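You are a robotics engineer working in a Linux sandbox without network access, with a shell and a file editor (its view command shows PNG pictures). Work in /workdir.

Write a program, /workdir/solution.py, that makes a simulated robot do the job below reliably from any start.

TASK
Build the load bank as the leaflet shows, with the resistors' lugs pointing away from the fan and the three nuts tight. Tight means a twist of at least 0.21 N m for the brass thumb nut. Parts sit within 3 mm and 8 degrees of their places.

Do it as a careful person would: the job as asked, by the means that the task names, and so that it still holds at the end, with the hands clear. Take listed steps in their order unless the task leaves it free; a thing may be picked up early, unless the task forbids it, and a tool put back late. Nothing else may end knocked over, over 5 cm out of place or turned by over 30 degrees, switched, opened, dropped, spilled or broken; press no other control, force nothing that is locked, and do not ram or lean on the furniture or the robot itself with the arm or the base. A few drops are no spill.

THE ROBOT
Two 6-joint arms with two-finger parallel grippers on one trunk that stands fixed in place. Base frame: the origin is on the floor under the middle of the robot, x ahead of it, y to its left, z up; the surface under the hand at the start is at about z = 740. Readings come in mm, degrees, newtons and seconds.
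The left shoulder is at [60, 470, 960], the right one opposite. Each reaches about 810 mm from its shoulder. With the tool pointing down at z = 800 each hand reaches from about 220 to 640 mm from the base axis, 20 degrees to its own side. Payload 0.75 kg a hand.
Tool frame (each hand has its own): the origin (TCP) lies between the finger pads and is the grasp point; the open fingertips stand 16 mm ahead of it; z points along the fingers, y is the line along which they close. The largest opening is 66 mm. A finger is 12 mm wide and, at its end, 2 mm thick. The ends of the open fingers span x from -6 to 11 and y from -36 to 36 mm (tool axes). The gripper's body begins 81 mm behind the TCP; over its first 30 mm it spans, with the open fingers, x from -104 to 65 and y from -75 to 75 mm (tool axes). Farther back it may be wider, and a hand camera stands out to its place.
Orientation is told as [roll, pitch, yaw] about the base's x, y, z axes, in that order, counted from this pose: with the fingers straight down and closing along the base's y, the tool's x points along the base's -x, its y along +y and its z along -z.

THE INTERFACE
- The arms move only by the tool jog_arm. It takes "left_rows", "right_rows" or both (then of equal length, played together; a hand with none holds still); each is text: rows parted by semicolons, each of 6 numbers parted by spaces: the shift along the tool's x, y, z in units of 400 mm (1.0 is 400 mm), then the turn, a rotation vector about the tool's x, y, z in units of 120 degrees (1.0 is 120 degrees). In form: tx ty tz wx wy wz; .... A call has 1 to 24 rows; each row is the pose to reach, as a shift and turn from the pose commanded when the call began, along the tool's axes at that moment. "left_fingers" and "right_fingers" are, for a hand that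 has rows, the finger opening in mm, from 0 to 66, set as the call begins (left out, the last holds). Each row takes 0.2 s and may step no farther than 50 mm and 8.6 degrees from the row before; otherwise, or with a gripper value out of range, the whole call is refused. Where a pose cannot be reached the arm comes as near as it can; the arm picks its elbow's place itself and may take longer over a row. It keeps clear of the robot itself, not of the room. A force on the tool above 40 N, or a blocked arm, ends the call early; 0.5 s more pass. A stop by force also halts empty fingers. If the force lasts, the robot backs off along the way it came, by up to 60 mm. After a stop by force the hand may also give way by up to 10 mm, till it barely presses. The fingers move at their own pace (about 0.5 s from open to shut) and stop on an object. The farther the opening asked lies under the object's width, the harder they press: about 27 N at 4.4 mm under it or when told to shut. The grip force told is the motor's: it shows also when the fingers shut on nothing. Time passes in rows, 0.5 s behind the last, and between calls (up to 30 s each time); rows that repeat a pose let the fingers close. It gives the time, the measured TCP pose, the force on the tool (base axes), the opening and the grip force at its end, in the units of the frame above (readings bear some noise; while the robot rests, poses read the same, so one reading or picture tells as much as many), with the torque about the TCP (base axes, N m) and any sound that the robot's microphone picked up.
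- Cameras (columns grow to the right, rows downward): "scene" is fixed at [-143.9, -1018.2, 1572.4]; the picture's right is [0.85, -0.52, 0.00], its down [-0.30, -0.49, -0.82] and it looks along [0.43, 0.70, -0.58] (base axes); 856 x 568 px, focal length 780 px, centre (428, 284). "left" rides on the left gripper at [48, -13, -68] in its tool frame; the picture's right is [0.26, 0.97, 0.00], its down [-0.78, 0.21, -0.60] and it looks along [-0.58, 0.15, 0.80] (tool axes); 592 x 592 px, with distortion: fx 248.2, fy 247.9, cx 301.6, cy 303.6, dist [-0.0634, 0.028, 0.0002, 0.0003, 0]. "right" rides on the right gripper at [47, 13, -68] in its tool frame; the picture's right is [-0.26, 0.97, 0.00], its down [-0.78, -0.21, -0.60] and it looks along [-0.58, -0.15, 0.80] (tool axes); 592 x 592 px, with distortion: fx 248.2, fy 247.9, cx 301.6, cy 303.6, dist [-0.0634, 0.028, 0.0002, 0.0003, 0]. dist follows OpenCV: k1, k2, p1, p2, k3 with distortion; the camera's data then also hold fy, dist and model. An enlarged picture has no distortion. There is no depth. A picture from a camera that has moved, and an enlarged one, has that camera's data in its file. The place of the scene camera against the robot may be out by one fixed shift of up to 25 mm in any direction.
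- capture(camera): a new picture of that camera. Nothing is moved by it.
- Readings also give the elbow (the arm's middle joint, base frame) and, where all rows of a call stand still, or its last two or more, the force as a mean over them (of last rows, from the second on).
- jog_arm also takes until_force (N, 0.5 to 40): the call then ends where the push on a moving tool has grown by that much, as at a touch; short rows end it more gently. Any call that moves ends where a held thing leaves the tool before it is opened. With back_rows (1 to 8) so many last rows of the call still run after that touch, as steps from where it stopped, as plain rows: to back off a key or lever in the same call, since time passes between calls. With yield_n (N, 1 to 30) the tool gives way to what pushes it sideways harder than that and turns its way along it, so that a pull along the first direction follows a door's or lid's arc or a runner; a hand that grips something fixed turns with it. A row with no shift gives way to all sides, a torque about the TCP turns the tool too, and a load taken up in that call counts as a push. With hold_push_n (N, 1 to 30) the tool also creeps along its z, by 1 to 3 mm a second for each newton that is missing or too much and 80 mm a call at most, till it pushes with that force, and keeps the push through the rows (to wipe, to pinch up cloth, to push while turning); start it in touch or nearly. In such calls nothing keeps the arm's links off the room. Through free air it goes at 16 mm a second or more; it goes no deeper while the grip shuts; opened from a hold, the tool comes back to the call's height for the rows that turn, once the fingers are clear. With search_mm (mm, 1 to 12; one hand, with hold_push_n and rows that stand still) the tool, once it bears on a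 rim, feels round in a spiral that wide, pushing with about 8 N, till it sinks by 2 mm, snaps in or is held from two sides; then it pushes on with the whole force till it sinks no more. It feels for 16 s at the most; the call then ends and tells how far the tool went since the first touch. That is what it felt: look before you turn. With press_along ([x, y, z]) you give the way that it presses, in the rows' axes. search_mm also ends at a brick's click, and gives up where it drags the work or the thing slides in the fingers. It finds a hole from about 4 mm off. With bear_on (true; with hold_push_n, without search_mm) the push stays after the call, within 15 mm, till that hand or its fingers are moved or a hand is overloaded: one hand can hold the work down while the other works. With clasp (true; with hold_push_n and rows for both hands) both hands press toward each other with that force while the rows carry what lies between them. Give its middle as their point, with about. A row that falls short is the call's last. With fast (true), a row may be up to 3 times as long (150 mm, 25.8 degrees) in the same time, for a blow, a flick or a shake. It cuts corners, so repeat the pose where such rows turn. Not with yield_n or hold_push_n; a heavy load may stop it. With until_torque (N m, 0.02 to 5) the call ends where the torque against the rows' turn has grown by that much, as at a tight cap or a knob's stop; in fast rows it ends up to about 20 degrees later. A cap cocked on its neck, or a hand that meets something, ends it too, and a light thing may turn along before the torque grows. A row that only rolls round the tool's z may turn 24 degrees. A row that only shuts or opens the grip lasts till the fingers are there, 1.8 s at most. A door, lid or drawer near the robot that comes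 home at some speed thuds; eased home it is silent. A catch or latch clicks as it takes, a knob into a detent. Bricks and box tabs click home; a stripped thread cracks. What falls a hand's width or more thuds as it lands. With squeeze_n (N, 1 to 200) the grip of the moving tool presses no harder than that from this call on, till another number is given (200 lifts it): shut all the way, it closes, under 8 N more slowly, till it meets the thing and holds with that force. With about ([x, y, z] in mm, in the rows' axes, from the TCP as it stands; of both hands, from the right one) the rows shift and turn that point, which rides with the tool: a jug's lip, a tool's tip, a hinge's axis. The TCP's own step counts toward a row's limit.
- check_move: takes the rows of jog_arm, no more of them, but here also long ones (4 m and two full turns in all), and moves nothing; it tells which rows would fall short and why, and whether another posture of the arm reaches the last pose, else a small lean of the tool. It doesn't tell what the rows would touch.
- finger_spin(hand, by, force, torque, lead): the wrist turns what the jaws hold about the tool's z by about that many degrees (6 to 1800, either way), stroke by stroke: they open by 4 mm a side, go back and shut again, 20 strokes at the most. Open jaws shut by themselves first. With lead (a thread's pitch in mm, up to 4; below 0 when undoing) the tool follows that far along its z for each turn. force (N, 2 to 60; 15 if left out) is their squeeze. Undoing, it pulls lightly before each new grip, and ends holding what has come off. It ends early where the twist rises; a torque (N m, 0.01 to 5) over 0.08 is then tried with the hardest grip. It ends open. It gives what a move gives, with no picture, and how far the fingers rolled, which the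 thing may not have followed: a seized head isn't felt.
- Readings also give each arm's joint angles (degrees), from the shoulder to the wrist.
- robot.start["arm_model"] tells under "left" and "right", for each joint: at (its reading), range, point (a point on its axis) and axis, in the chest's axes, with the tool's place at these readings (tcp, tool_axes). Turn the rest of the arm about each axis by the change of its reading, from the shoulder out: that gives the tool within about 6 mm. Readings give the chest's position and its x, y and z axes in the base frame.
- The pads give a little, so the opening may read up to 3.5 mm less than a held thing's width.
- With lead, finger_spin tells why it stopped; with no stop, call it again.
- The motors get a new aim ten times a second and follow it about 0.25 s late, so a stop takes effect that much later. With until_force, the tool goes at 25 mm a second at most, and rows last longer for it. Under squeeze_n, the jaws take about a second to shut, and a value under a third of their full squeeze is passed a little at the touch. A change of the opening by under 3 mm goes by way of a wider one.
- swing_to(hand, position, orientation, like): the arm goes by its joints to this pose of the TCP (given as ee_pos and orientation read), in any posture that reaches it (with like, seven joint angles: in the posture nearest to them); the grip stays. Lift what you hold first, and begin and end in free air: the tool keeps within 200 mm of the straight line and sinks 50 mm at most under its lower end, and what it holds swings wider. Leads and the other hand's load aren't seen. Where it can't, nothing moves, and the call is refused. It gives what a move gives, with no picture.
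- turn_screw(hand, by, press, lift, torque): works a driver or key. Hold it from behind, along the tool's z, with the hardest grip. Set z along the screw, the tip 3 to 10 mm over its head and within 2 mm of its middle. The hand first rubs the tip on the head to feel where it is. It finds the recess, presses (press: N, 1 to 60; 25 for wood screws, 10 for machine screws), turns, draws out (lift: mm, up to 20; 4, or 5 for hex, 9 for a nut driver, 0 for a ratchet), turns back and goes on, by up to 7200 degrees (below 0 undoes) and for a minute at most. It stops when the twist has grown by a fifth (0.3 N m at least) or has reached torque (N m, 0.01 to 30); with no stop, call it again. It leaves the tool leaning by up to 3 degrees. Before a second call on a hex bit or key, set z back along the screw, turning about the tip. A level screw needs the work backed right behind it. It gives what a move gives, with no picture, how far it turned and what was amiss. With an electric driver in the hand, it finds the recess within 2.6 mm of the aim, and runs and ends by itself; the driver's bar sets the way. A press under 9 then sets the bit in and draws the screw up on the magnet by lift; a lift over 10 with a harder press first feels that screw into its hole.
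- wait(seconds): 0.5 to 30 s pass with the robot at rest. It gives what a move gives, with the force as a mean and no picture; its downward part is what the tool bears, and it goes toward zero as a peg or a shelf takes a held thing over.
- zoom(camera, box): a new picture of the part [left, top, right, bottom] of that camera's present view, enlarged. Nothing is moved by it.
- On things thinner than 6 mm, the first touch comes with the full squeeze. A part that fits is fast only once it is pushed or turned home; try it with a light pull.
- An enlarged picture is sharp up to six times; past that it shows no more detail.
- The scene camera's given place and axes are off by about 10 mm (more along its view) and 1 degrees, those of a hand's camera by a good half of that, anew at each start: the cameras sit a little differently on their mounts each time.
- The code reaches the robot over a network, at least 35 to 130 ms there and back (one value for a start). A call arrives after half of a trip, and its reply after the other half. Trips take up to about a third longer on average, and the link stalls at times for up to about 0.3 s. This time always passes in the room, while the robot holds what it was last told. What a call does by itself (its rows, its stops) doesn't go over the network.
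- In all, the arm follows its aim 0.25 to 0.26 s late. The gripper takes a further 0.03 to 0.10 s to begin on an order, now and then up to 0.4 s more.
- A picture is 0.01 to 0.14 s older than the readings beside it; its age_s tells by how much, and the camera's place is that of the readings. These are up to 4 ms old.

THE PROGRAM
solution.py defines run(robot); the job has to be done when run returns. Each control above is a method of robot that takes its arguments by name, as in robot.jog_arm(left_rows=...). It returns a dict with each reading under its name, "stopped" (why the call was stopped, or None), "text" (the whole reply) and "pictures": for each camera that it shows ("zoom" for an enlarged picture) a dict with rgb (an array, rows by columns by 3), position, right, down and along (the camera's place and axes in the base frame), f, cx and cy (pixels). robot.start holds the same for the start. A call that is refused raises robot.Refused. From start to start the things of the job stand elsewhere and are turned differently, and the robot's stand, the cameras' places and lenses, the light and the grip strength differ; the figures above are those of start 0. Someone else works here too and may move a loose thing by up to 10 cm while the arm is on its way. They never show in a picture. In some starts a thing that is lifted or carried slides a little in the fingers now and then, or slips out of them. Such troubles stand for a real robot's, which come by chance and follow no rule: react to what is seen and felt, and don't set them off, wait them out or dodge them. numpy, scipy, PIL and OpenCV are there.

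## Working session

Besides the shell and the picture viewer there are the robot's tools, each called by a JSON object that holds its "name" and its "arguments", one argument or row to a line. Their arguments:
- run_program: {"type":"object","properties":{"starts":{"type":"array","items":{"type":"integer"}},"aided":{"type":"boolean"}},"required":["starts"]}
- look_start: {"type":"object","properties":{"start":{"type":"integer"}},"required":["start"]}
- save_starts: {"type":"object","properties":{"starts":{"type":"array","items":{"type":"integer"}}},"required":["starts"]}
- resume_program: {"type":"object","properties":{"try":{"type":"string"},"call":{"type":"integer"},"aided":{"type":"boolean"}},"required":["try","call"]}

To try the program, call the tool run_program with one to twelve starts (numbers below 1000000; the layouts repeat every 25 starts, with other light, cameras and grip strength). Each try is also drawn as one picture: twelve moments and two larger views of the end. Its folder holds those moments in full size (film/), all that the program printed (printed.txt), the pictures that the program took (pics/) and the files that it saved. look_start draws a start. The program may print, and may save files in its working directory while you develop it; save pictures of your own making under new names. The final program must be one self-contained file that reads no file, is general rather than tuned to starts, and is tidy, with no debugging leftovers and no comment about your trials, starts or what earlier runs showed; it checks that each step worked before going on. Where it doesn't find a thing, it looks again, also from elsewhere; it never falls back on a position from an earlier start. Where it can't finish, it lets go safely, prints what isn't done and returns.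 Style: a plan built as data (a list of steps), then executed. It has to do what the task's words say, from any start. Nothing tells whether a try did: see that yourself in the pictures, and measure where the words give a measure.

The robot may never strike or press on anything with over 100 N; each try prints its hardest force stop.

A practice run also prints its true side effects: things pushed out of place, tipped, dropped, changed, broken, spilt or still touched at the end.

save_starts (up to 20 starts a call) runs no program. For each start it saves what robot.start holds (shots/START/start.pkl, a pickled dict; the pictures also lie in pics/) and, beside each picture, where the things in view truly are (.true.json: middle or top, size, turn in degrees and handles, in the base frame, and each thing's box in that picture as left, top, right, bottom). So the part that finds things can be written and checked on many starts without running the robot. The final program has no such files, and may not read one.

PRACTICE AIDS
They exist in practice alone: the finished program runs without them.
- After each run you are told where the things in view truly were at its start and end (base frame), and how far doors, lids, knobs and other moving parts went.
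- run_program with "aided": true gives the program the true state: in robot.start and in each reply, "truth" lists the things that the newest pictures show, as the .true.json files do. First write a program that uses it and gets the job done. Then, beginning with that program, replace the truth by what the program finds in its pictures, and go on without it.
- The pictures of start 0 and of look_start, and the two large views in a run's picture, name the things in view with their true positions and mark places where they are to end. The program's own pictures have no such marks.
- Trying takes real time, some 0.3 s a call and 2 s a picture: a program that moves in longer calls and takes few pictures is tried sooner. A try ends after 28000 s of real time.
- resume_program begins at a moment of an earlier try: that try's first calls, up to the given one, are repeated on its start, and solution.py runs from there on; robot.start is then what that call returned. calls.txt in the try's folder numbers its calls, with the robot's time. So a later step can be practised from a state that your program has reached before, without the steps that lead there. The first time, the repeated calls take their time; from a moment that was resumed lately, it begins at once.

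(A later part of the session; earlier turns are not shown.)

View /workdir/pics/m.png

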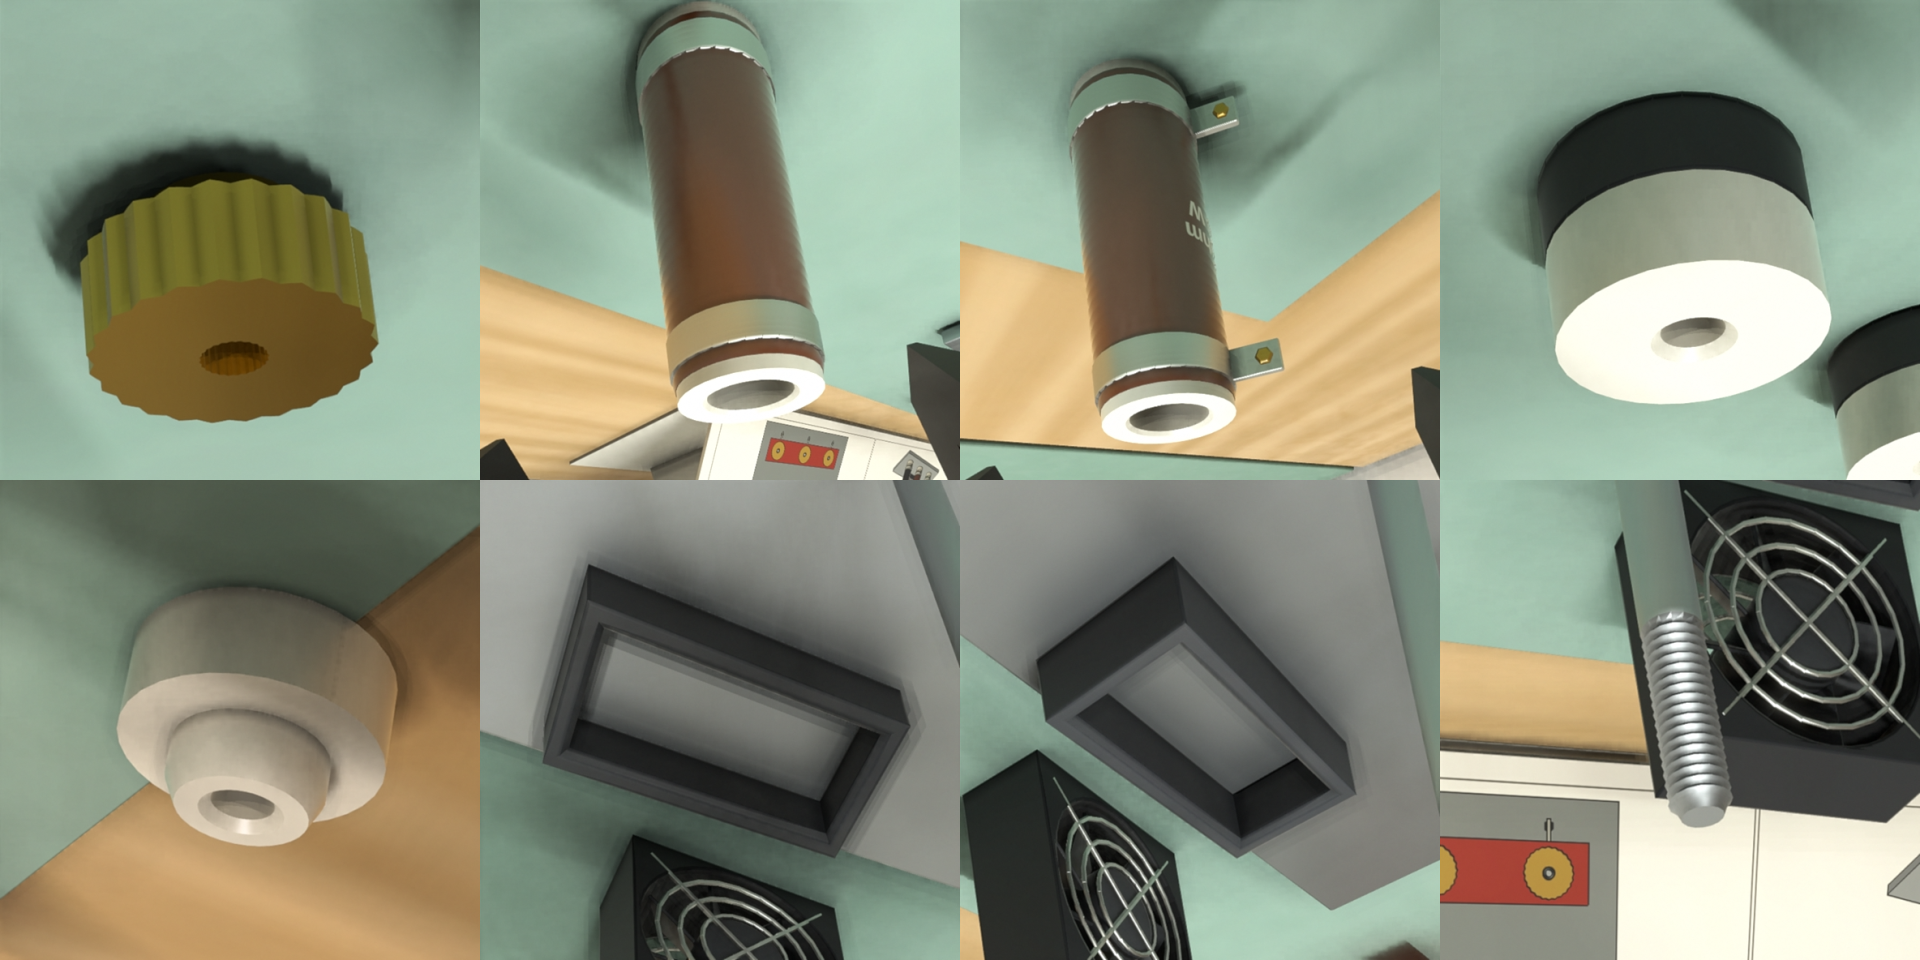

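```bash
cd /workdir; ls; ls src dev runs; wc -l src/*.py; cat build.sh
```

```text
build.sh
dev
pics
runs
shots
show_truth.py
solution.py
src
start0
dev:
a10.py
a11.py
a12.py
a13.py
a14.py
a15.py
a16.py
a17.py
a18.py
a19.py
a2.py
a20.py
a21.py
a3.py
a4.py
a5.py
a6.py
a7.py
a8.py
a9.py
e1.py
e2.py
e3.py
e4.py
e5.py
e6.py
lib0.py
load.py
logs.py
mont.py
mounts.pkl
replay.py
truthmap.py
vis0.py

runs:
002_start0
004_start4
005_start4
006_start0
006_start25
006_start50
007_start2
007_start3
007_start5
007_start6
007_start8
008_start0
008_start1
008_start10
008_start11
008_start12
008_start2
008_start3
008_start4
008_start6
008_start7
008_start8
008_start9
009_start1

src:
10_geom.py
20_kit.py
30_vision.py
35_survey.py
40_arm.py
50_plan.py
60_steps.py
70_cell.py
  211 src/10_geom.py
  154 src/20_kit.py
  174 src/30_vision.py
   53 src/35_survey.py
  341 src/40_arm.py
  177 src/50_plan.py
   42 src/60_steps.py
  118 src/70_cell.py
 1270 total
#!/bin/bash
# build.sh [extra files]: src/*.py + extras -> solution.py
cd /workdir; cat src/*.py "$@" > solution.py && python3 -c "import ast;ast.parse(open('solution.py').read())" && wc -l solution.py
```

```bash
cd /workdir; cat src/00*.py src/10_geom.py src/20_kit.py
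```

```text
import functools
import itertools

import cv2
import numpy as np
from scipy.spatial import ConvexHull
from scipy.spatial.transform import Rotation

# ======================================================================================
# Geometry. Millimetres and degrees; a pose is a 4 x 4 matrix, and most helpers also take
# stacks of them.
# ======================================================================================

X, Y, Z = np.eye(3)
inv = np.linalg.inv
norm = np.linalg.norm


def dot(a, b):
    return np.einsum("...i,...i", a, b)


def unit(v):
    v = np.asarray(v, float)
    return v / np.maximum(norm(v, axis=-1, keepdims=True), 1e-12)


def shift(*p):
    """Pure translation, by three numbers or by (a stack of) vectors."""
    p = np.asarray(p[0] if len(p) == 1 else p, float)
    T = np.tile(np.eye(4), p.shape[:-1] + (1, 1))
    T[..., :3, 3] = p
    return T


def turn(axis, angle=1.0):
    """Pure rotation by the rotation vector axis * angle."""
    v = np.radians(np.asarray(angle, float)[..., None] * axis)
    T = np.tile(np.eye(4), v.shape[:-1] + (1, 1))
    T[..., :3, :3] = Rotation.from_rotvec(v.reshape(-1, 3)).as_matrix().reshape(v.shape + (3,))
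    return T


def rotvec(T):
    return np.degrees(Rotation.from_matrix(T[..., :3, :3]).as_rotvec())


def place(T):
    return T[..., :3, 3]


def apply(T, points):
    return np.asarray(points, float) @ np.swapaxes(T[..., :3, :3], -1, -2) + (
        place(T) if T.ndim == 2 else place(T)[..., None, :])


def nudge(T, twist):
    """T shifted by twist[:3] and turned about its own origin by twist[3:], in outer axes."""
    twist = np.asarray(twist, float)
    out = turn(twist[..., 3:]) @ T
    out[..., :3, 3] = place(T) + twist[..., :3]
    return out


def difference(A, B):
    """The twist that nudges B onto A."""
    return np.r_[place(A) - place(B), rotvec(A @ inv(B))]


def between(A, B, fractions):
    """Poses on the straight way from A to B."""
    return nudge(A, np.outer(fractions, difference(B, A)))


def carried(lever):
    """Takes a twist about a point to the same motion, told about that point plus the lever."""
    M = np.tile(np.eye(6), np.shape(lever)[:-1] + (1, 1))
    M[..., :3, 3:] = np.radians(np.cross(lever[..., None, :], np.eye(3)))
    return M


def both(R):
    """The rotation of a twist."""
    M = np.zeros(R.shape[:-2] + (6, 6))
    M[..., :3, :3] = M[..., 3:, 3:] = R[..., :3, :3]
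    return M


def angle_between(a, b):
    return np.degrees(np.arccos(np.clip(dot(unit(a), unit(b)), -1, 1)))


def swing(a, b):
    """The shortest rotation that takes direction a to direction b."""
    return turn(unit(np.cross(a, b)), angle_between(a, b))


def heading(v):
    return np.degrees(np.arctan2(v[..., 1], v[..., 0]))


def wrap(angle):
    return (angle + 180) % 360 - 180


class Hull:
    """A convex solid, kept as its corners and its faces' planes."""

    def __init__(self, corners):
        self.corners = np.asarray(corners, float)
        self.planes = np.unique(ConvexHull(self.corners).equations.round(5), axis=0)
        self.low, self.high = self.corners.min(0), self.corners.max(0)

    def distance(self, points):
        """Distance of the points from the solid (a lower bound; negative inside)."""
        return (points @ self.planes[:, :3].T + self.planes[:, 3]).max(-1)

    def hides(self, points, eye, grow):
        """Whether the solid, grown a little, lies between each point and the eye."""
        a = points @ self.planes[:, :3].T + self.planes[:, 3] - grow
        b = self.planes[:, :3] @ eye + self.planes[:, 3] - grow
        t = a / np.where(np.abs(a - b) < 1e-9, 1e-9, a - b)
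        enter = np.where(a > 0, np.where(b > 0, 2, t), 0).max(-1)
        leave = np.where((a <= 0) & (b > 0), t, 1).min(-1)
        return enter < leave


def box(x0, x1, y0, y1, z0, z1):
    return Hull(list(itertools.product((x0, x1), (y0, y1), (z0, z1))))


def ring_points(r, z, n, x=0.0, y=0.0):
    t = np.arange(n) * 2 * np.pi / n
    return np.c_[x + r * np.cos(t), y + r * np.sin(t), np.full(n, float(z))]


def drum(r, z0, z1, x=0.0, y=0.0, sides=16):
    return Hull(np.r_[ring_points(r, z0, sides, x, y), ring_points(r, z1, sides, x, y)])


# An edge sample is a row: point (3), tangent (3), direction of the brighter side (3, or 0).

def line(a, b, n, bright=(0, 0, 0)):
    a, b = np.asarray(a, float), np.asarray(b, float)
    t = (np.arange(n) + 0.5) / n
    return np.c_[a + np.outer(t, b - a), np.tile(unit(b - a), (n, 1)), np.tile(bright, (n, 1))]


def rim(r, z, n, bright=0, x=0.0, y=0.0):
    """A circle about z; bright is -1 where its inside is the brighter side, 1 for the outside."""
    out = ring_points(1, 0, n)
    return np.c_[ring_points(r, z, n, x, y), np.cross(Z, out), bright * out]


def outline(x0, x1, y0, y1, z, spacing):
    c = np.array([(x0, y0, z), (x1, y0, z), (x1, y1, z), (x0, y1, z)], float)
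    return np.concatenate([line(a, b, max(3, int(norm(b - a) / spacing)))
                           for a, b in zip(c, np.roll(c, -1, 0))])


def box_edges(x0, x1, y0, y1, z0, z1, spacing):
    posts = [line((x, y, z0), (x, y, z1), max(2, int((z1 - z0) / spacing)))
             for x in (x0, x1) for y in (y0, y1)]
    return np.concatenate(posts + [outline(x0, x1, y0, y1, z, spacing) for z in (z0, z1)])


def moved(T, edges):
    R = T[:3, :3].T
    return np.c_[apply(T, edges[:, :3]), edges[:, 3:6] @ R, edges[:, 6:9] @ R]


class Shape:
    """A rigid thing: convex solids, sharp edges, and tubes (x, y, r, z0, z1, samples) whose
    outline depends on where they are seen from."""

    def __init__(self, hulls, edges=(), tubes=(), spacing=6.0):
        self.hulls, self.tubes = list(hulls), tubes
        self.sharp = np.concatenate(edges) if len(edges) else np.zeros((0, 9))
        self.corners = np.concatenate([h.corners for h in self.hulls])
        self.low, self.high = self.corners.min(0), self.corners.max(0)
        self.middle = (self.low + self.high) / 2
        self.radius = norm(self.corners - self.middle, axis=1).max()
        self.points = np.concatenate([self.skin(h, spacing) for h in self.hulls])

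    @staticmethod
    def skin(hull, spacing):
        """The corners, and points spread over the surface."""
        axes = [np.linspace(a, b, int(np.ceil((b - a) / spacing)) + 1)
                for a, b in zip(hull.low, hull.high)]
        grid = np.stack(np.meshgrid(*axes), -1).reshape(-1, 3)
        depth = hull.distance(grid)
        return np.r_[hull.corners, grid[(depth < 0.01) & (depth > -0.6 * spacing)]]

    def distance(self, points):
        return np.min([h.distance(points) for h in self.hulls], axis=0)

    def hides(self, points, eye, grow):
        return np.any([h.hides(points, eye, grow) for h in self.hulls], axis=0)

    def edges(self, eye):
        """The edge samples that show from the eye (in the shape's own frame)."""
        found = [self.sharp]
        for x, y, r, z0, z1, n in self.tubes:
            away = eye[:2] - (x, y)
            if norm(away) > 1.2 * r:
                for side in (-1, 1):
                    a = np.arctan2(away[1], away[0]) + side * np.arccos(r / norm(away))
                    px, py = x + r * np.cos(a), y + r * np.sin(a)
                    found.append(line((px, py, z0), (px, py, z1), n))
        edges = np.concatenate(found)
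        return edges[~self.hides(edges[:, :3], eye, -0.25)]


# ======================================================================================
# The kit. Its frame has the origin on the board under the middle of the base; x points
# from the rods to the fan, z up. A part's frame stands at the middle of its underside.
# ======================================================================================

PLATE, ROD_TOP, ROD_X, ROD_Y, POCKET_X, POCKET_TOP = 10.0, 140.0, -25.0, (65, 0, -65), 42.0, 22.0
BOARD_X, BOARD_Y, TABLE = (-200, 150), (-390, 390), -8.0
FLANGE, BUSH_HEIGHT, TUBE_HEIGHT, BAR_HEIGHT, NUT_HEIGHT, HUB = 10.0, 17.0, 90.0, 6.0, 15.0, 4.0
LUG_Z, LUG_SCREW = (9.5, 80.5), 23.5

BUSH = Shape(
    [drum(15, 0, FLANGE, sides=24), drum(8.7, FLANGE, BUSH_HEIGHT - 1)],
    [rim(15, 0, 40), rim(15, FLANGE, 40), rim(8.7, BUSH_HEIGHT - 1.2, 16),
     rim(4.8, 0, 14, 1), rim(4.8, BUSH_HEIGHT, 10, 1)],
    [(0, 0, 15, 1, FLANGE - 1, 3)])
NUT = Shape(
    [drum(13.7, HUB, NUT_HEIGHT, sides=24), drum(7, 0, HUB)],
    [rim(13.65, HUB, 48), rim(13.65, NUT_HEIGHT, 48), rim(3.1, NUT_HEIGHT, 14), rim(7, 0, 16)],
    [(0, 0, 13.8, HUB + 1, NUT_HEIGHT - 1, 4)])
RESISTOR = Shape(
    [drum(15, 0, TUBE_HEIGHT, sides=24), drum(16, 3, TUBE_HEIGHT - 3, sides=24)]
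    + [box(16, 29, -1.5, 1.5, z - 4, z + 4) for z in LUG_Z],
    [rim(15, z, 40, -1) for z in (0, TUBE_HEIGHT)] + [rim(10, z, 24, 1) for z in (0, TUBE_HEIGHT)]
    + [rim(16.4, z, 20) for z in (5.5, 13.5, 76.5, 84.5)]
    + [box_edges(16.5, 29, -1.5, 1.5, z - 4, z + 4, 3) for z in LUG_Z],
    [(0, 0, 16, 15, 75, 12)], spacing=8)
FAN = Shape([box(-12.5, 12.5, -30, 30, 0, 60)], [box_edges(-12.5, 12.5, -30, 30, 0, 60, 3)])
BAR = Shape(
    [box(-17, 17, -88, 88, 0, BAR_HEIGHT)],
    [box_edges(-17, 17, -88, 88, 0, BAR_HEIGHT, 5)] + [rim(4, BAR_HEIGHT, 20, y=y) for y in ROD_Y])

POCKET = [box(24.6, 59.4, s * 30.8, s * 35.4, PLATE, POCKET_TOP) for s in (-1, 1)] + [
    box(x, x + 4.2, -35.4, 35.4, PLATE, POCKET_TOP) for x in (24.6, 55.2)]
BASE = Shape(
    [box(-65, 65, -105, 105, 0, PLATE)] + POCKET
    + [drum(3, PLATE, ROD_TOP, ROD_X, y, sides=8) for y in ROD_Y],
    [outline(-64.6, 64.6, -104.5, 104.5, PLATE, 6),
     outline(24.6, 59.4, -35.4, 35.4, PLATE, 5), outline(24.6, 59.4, -35.4, 35.4, POCKET_TOP, 5)]
    + [rim(2.6, ROD_TOP, 12, x=ROD_X, y=y) for y in ROD_Y],
    [(ROD_X, y, 2.97, z0, z1, n) for y in ROD_Y for z0, z1, n in ((14, 116, 14), (118, 139, 8))])
BOARD = Shape([box(*BOARD_X, *BOARD_Y, TABLE, 0)], [outline(*BOARD_X, *BOARD_Y, 0, 14)], spacing=900)
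KIT = Shape(BASE.hulls + BOARD.hulls, [BASE.sharp, BOARD.sharp], BASE.tubes, spacing=900)
PEGS = Shape([drum(9, 0, 13, -25, y, sides=8) for y in (200, 280, -200)]
             + [drum(3.5, 0, 13, -125, y, sides=6) for y in (180, 240, 300)]
             + [drum(16, 0, 9, -125, y, sides=12) for y in (-180, -240, -300)]
             + [box(49, 101, y - 4, y + 4, 0, 12) for y in (217, 283)])
ROOM = Shape([box(-235, 900, -900, 900, -60, TABLE), BOARD.hulls[0],
              Hull([(x, y, z) for x, z in ((183, TABLE), (265, 300), (900, TABLE), (900, 300))
                    for y in (-420, 420)])], spacing=2000)

# The hand, in its tool frame. GRIP is the middle between the fingertips.
DOWN, GRIP, OPEN = np.diag([-1.0, 1, -1, 1]), np.array([2.7, 0, 15.5]), 66.0


def finger_edges(width):
    """The straight edges that outline the fingers in their hand's camera (tool frame)."""
    edges = []
    for s in (-1, 1):
        y = s * width / 2
        edges += [line((7.64, y + s * 1.99, 16.25), (13.97, y + s * 15.63, -15), 20),
                  line((7.64, y, 16.25), (-2.23, y, 16.25), 10),
                  line((-2.23, y, 16.25), (-13.38, y + s * 3.09, -15), 20)]
    return edges


def finger_hulls(width):
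    section = [(16.25, -2.3, 7.7, 0, 2), (-15, -13.4, 14, 3.1, 15.7), (-36, -21, 25, 5, 25),
               (-52, -27, 25, 6.6, 28), (-80, -25, 16, 9, 28)]
    return [Hull([(x, s * (width / 2 + y), z) for z, x0, x1, y0, y1 in part
                  for x in (x0, x1) for y in (y0, y1)])
            for s in (-1, 1) for part in (section[:2], section[1:])]


def fingers(width):
    return Shape(finger_hulls(width), finger_edges(width), spacing=900)


@functools.lru_cache(maxsize=None)
def hand_shape(width, camera_y):
    """Fingers, rail, wrist, the camera on its stalk and the bracket opposite (tool frame)."""
    return Shape(finger_hulls(width) + [
        box(-30, 21, -78, 78, -108, -76), box(-35, 35, -35, 35, -225, -106),
        box(40, 69, camera_y - 15, camera_y + 15, -92, -59),
        box(19, 45, camera_y - 8, camera_y + 8, -100, -76),
        box(-108, -52, -27, 27, -149, -91), box(-55, -28, -16, 16, -137, -104)], spacing=900)


FOREARM_SHAPE = Shape([box(-300, 25, -36, 36, -36, 36)], spacing=900)


class Kind:
    """A sort of part: its shape, the ways in which it can be held and those in which it rests.
    A hold is (point, headings of the hand, width there, cost)."""

    def __init__(self, name, shape, holds, rests):
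        self.name, self.shape, self.rests = name, shape, rests
        leans = np.arange(-180, 180, 7.5)
        table = [(shift(point) @ turn(Z, yaw) @ turn(Y, leans) @ DOWN @ shift(-GRIP), width, cost)
                 for point, yaws, width, cost in holds for yaw in yaws]
        self.grasps = np.concatenate([row[0] for row in table])
        self.widths, self.costs = (np.repeat([row[k] for row in table], len(leans)) for k in (1, 2))

    def usable(self):
        """The grasps in which the hand touches the part with its fingertips alone."""
        usable = np.ones(len(self.grasps), bool)
        for width in set(self.widths):
            chosen = self.widths == width
            points = apply(inv(self.grasps[chosen]), self.shape.points)
            depth = [hull.distance(points).min(1) for hull in hand_shape(round(width + 7), 0).hulls]
            usable[chosen] = np.min(depth, 0) > 2.3
        return usable


AROUND = range(0, 360, 15)
UPRIGHT = np.eye(4)


def lying(shape, radius):
    return shift(0, 0, radius) @ turn(X, 90) @ shift(0, 0, -shape.middle[2])


def inverted(shape):
    return shift(0, 0, 2 * shape.middle[2]) @ turn(X, 180)


KINDS = {kind.name: kind for kind in [
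    Kind("fan", FAN, [((0, y, z), (90, 270), 25, abs(y) / 40 + abs(z - 42) / 40)
                      for y in (0, -17, 17) for z in (42, 18)]
         + [((0, 0, z), (0, 180), 60, 3) for z in (42, 18)],
         [UPRIGHT, shift(0, 0, 12.5) @ turn(Y, 90) @ shift(0, 0, -30)]),
    Kind("tie bar", BAR, [((0, y, z), (90, 270), 34, abs(y) / 25 + z / 10)
                          for y in (0, -16, 16, -48, 48, -58, 58) for z in (2.5, 4.7)], [UPRIGHT]),
    Kind("bush", BUSH, [((0, 0, 5), AROUND, 30, 0)], [UPRIGHT, inverted(BUSH), lying(BUSH, 15)]),
    Kind("nut", NUT, [((0, 0, 9), AROUND, 27.5, 0)], [UPRIGHT, inverted(NUT), lying(NUT, 13.8)])] + [
    Kind(f"{colour} resistor", RESISTOR, [((0, 0, z), AROUND, 32, 0) for z in (18, 72)],
         [UPRIGHT, lying(RESISTOR, 16.5)]) for colour in ("green", "brown", "black")]}


class Thing:
    """A part and where it was last seen; once it is built in, `step` tells by which step."""

    def __init__(self, kind, pose):
        self.kind, self.pose, self.step = kind, pose, None

    @property
    def shape(self):
        return self.kind.shape

    @property
    def middle(self):
        return apply(self.pose, self.shape.middle)cat: 'src/00*.py': No such file or directory
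```

```bash
cd /workdir; cat src/30_vision.py src/35_survey.py
```

```text
# ======================================================================================
# Vision: shapes are fitted to the edges in a picture.
# ======================================================================================

ROUGH, FINE = (28, 22, 16, 12, 8, 6, 4), (2.5, 1.6, 1.0, 0.6, 0.4, 0.4)


def information(*sigmas):
    return np.diag(1 / np.square(np.array(sigmas, float)))


class Picture:
    """A picture with its camera's lens and the best known pose of that camera."""

    def __init__(self, data, pose):
        self.rgb, self.pose = np.asarray(data["rgb"], np.uint8), pose
        self.focal = np.array([data["f"], data.get("fy", data["f"])], float)
        self.centre = np.array([data["cx"], data["cy"]], float) - 0.5
        self.distortion = data.get("dist")
        self.size = np.array(self.rgb.shape[1::-1])
        self.lab = cv2.cvtColor(self.rgb.astype(np.float32) / 255, cv2.COLOR_RGB2Lab)
        self.blockers = []
        self.blurred = {}

    @property
    def eye(self):
        return place(self.pose)

    def project(self, points):
        local = (points - self.eye) @ self.pose[:3, :3]
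        u = local[..., :2] / np.maximum(local[..., 2:], 1e-3)
        if self.distortion is not None:
            k1, k2, p1, p2, k3 = self.distortion
            a, b = u[..., :1], u[..., 1:]
            r2 = np.minimum(a * a + b * b, 9)
            u = u * (1 + r2 * (k1 + r2 * (k2 + r2 * k3))) + np.concatenate(
                [2 * p1 * a * b + p2 * (r2 + 2 * a * a), p1 * (r2 + 2 * b * b) + 2 * p2 * a * b], -1)
        return np.clip(u * self.focal + self.centre, -3e4, 3e4)

    def shows(self, points, border=4):
        """Whether the points are inside the frame and behind none of the known blockers."""
        u = self.project(points)
        seen = np.all((u > border) & (u < self.size - 1 - border), -1)
        for shape, T, grow in self.blockers:
            back = inv(T)
            local, eye = apply(back, points), apply(back, self.eye)
            rays = unit(local - eye)
            near = seen & (norm(np.cross(shape.middle - eye, rays), axis=-1) < shape.radius + grow)
            if near.any():
                seen[near] = ~shape.hides(local[near], eye, grow)
        return seen

    def scale(self, point):
        """Pixels per millimetre at a point."""
        return self.focal[0] / max(30.0, (point - self.eye) @ self.pose[:3, 2])

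    def smooth(self, sigma):
        level = max(0, int(round(2 * np.log2(max(sigma, 0.7) / 0.7))))
        if level not in self.blurred:
            self.blurred[level] = cv2.GaussianBlur(self.lab, (0, 0), 0.7 * 2 ** (level / 2))
        return self.blurred[level]

    def edges(self, shape, T):
        """The shape's visible edge samples: points, pixels, normals in the picture and the
        side of those that is brighter."""
        edges = moved(T, shape.edges(apply(inv(T), self.eye)))
        edges = edges[self.shows(edges[:, :3])]
        points = edges[:, :3]
        u = self.project(points)
        normals = unit(self.project(points + 0.01 * edges[:, 3:6]) - u)[:, ::-1] * (1, -1)
        bright = np.sign(np.sum((self.project(points + 0.01 * edges[:, 6:9]) - u) * normals, 1))
        return points, u, normals, bright


def sample(image, u, interpolation=cv2.INTER_LINEAR):
    """The image's values at a stack of pixels."""
    flat = np.asarray(u, np.float32).reshape(-1, 2)
    rows = np.resize(flat, (-(-len(flat) // 512), 512, 2))
    values = cv2.remap(image, rows, None, interpolation, borderMode=cv2.BORDER_REPLICATE)
    return values.reshape((-1,) + image.shape[2:])[:len(flat)].reshape(u.shape[:-1] + image.shape[2:])


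def match_edges(picture, u, normals, bright, reach):
    """For each sample, the offset of the likeliest edge along its normal, and its contrast."""
    pitch = max(1.0, reach / 8)
    offsets = np.arange(-int(reach / pitch) - 2, int(reach / pitch) + 3) * pitch
    along = normals[:, ::-1] * (1, -1)
    grid = (u[:, None, None] + offsets[:, None, None] * normals[:, None, None]
            + np.array([-1.5, 0, 1.5])[:, None] * pitch * along[:, None, None])
    profile = sample(picture.smooth(0.7 * pitch), grid).mean(2)
    step = profile[:, 2:] - profile[:, :-2]
    contrast = norm(step, axis=2) * np.where(step[..., 0] * bright[:, None] < 0, 0.15, 1)
    before, here, after = contrast[:, :-2], contrast[:, 1:-1], contrast[:, 2:]
    offsets = offsets[2:-2]
    peaks = np.where((here >= after) & (here > before), here, 0)
    k = np.argmax(np.sqrt(peaks) * np.exp(-0.5 * (offsets / (0.6 * reach)) ** 2), 1)
    i = np.arange(len(u))
    bend = np.minimum(before[i, k] - 2 * here[i, k] + after[i, k], -1e-6)
    fine = np.clip(0.5 * (before[i, k] - after[i, k]) / bend, -0.5, 0.5)
    return offsets[k] + fine * pitch, peaks[i, k]


class Fit:
    """A fitted pose, what the picture alone tells about it (as an information matrix and the
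    pull that goes with it), and the share and number of edge samples that were found."""

    def __init__(self, pose, info=np.zeros((6, 6)), pull=np.zeros(6), quality=0.0, count=0):
        self.pose, self.info, self.pull, self.quality, self.count = pose, info, pull, quality, count


def fit_shape(views, T, expected, prior, reaches=FINE):
    """Fits one pose to the views, which are (picture, shape) pairs. It begins at T and is
    held toward the expected pose by the prior information."""
    result = Fit(T)
    for reach in reaches:
        rows = [r for r in (edge_equations(*view, T, reach) for view in views) if r is not None]
        if not rows:
            return Fit(T)
        rows = np.concatenate(rows)
        J, (offset, weight, spread, variance, slack) = rows[:, :6], rows[:, 6:].T
        twist = np.zeros(6)
        for width in (3, 1.5, 1, 1):
            w = weight / (1 + ((offset - J @ twist) / (width * spread)) ** 2) / variance
            info = J.T @ (w[:, None] * J)
            twist = np.linalg.solve(info + prior, J.T @ (w * offset) + prior @ difference(expected, T))
        T = nudge(T, twist)
        left = offset - J @ twist
        found = weight * (np.abs(left) < slack)
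        result = Fit(T, info, J.T @ (w * left), found.mean(), found.sum())
    return result


def edge_equations(picture, shape, T, reach):
    """One row for each edge sample: how it moves with the pose, how far off the picture has
    it, its weight, the spread and variance of that offset, and what still counts as a hit."""
    points, u, normals, bright = picture.edges(shape, T)
    if len(points) < 12:
        return None
    scale = picture.scale(points.mean(0))
    reach = max(3.0, reach * scale)
    offset, contrast = match_edges(picture, u, normals, bright, reach)
    slope = np.stack([np.sum((picture.project(points + 0.01 * a) - u) * normals, 1) / 0.01
                      for a in (X, Y, Z)], 1)
    noise = max(0.5, reach / 5), (0.3 + 0.05 * scale) ** 2 * max(1, len(u) / 30), 0.8 + 0.15 * scale
    return np.c_[slope, np.radians(np.cross(points - place(T), slope)), offset,
                 np.clip((contrast - 1.2) / 4, 0, 1), np.tile(noise, (len(u), 1))]


def scan(picture, shape, poses, reach, grain, axes=(X, Y)):
    """Slides each pose along two axes by up to reach, in steps of grain (mm). Gives the best
    (score, pose) of each, the best first."""
    pitch = max(1.0, 0.8 * grain * picture.scale(apply(poses[0], shape.middle)))
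    gradient = [cv2.Sobel(picture.smooth(0.7 * pitch), -1, *order) * (pitch / 4)
                for order in ((1, 0), (0, 1))]
    n = int(reach / grain)
    steps = np.mgrid[-n:n + 1, -n:n + 1].reshape(2, -1).T * grain
    steps = steps[norm(steps, axis=1) <= (n + 0.5) * grain] @ np.array(axes)
    results = []
    for T in poses:
        points, u, normals, bright = picture.edges(shape, T)
        if len(points) < 12:
            continue
        keep = np.linspace(0, len(u) - 1, min(len(u), 110)).astype(int)
        nx, ny = normals[keep, :1].astype(np.float32), normals[keep, 1:].astype(np.float32)
        u = picture.project(points[keep] + steps[:, None])
        gx, gy = (sample(g, u, cv2.INTER_NEAREST) for g in gradient)
        across, along = gx * nx + gy * ny, gx * ny - gy * nx
        response = norm(across, axis=2) * np.where(across[..., 0] * bright[keep] < 0, 0.15, 1)
        scores = np.tanh(np.maximum(response - norm(along, axis=2), 0) / 6).mean(1)
        best = np.argmax(scores - 0.03 * (norm(steps, axis=1) / (reach + 1)) ** 2)
        results.append((scores[best], shift(steps[best]) @ T))
    return sorted(results, key=lambda r: -r[0])


# ======================================================================================
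# Finding things: colours in plan views tell where to look closely.
# ======================================================================================

def step_up(x, low, high):
    return np.clip((x - low) / (high - low), 0, 1)


def plan_grid(xs, ys, z, pitch):
    x, y = np.meshgrid(np.arange(*xs, pitch), np.arange(*ys, pitch), indexing="ij")
    return np.stack([x, y, np.full(x.shape, float(z))], -1)


def visible(picture, points):
    return picture.shows(points.reshape(-1, 3), 1).reshape(points.shape[:-1])


def log_colours(picture, points):
    return np.log(sample(picture.rgb, picture.project(points)) + 4.0)


def board_colour(picture, points):
    """The logarithm of the commonest pale green that the picture shows at the points."""
    colours = log_colours(picture, points[visible(picture, points)])
    red, green, blue = colours.T
    colours = colours[(green - red > 0.03) & (2 * green - red - blue > 0.16) & (green > 4.2)]
    return np.median(colours, 0) if len(colours) > 200 else None


def find_kit(picture):
    """The kit's rough pose: a pale green board, with a hole in it where the base stands."""
    pitch = 5.0
    grid = plan_grid((0, 1000), (-900, 900), 752, pitch)
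    colour = board_colour(picture, grid)
    if colour is None:
        return None
    board = 1 - step_up(np.ptp(log_colours(picture, grid) - colour, axis=-1), 0.09, 0.18)
    evidence = ((board - 0.5) * visible(picture, grid)).astype(np.float32)
    best = -np.inf, None
    patch = plan_grid((-300, 301), (-480, 481), 0, pitch)
    for yaw in range(-24, 25, 3):
        local = apply(turn(Z, -yaw), patch)
        local[..., 2] = 0
        edge = BOARD.hulls[0].distance(local + (0, 0, -4))
        plate = (np.abs(local[..., 0]) < 65) & (np.abs(local[..., 1]) < 105)
        kernel = np.where(plate, -2, np.where(edge < 0, 1, np.where(edge < 40, -2, 0)))
        scores = cv2.filter2D(evidence, -1, kernel.astype(np.float32), borderType=cv2.BORDER_CONSTANT)
        index = np.unravel_index(np.argmax(scores), scores.shape)
        if scores[index] > best[0]:
            best = scores[index], shift(grid[index] - 4 * Z) @ turn(Z, yaw)
    return best[1] if best[0] > 1500 else None
```

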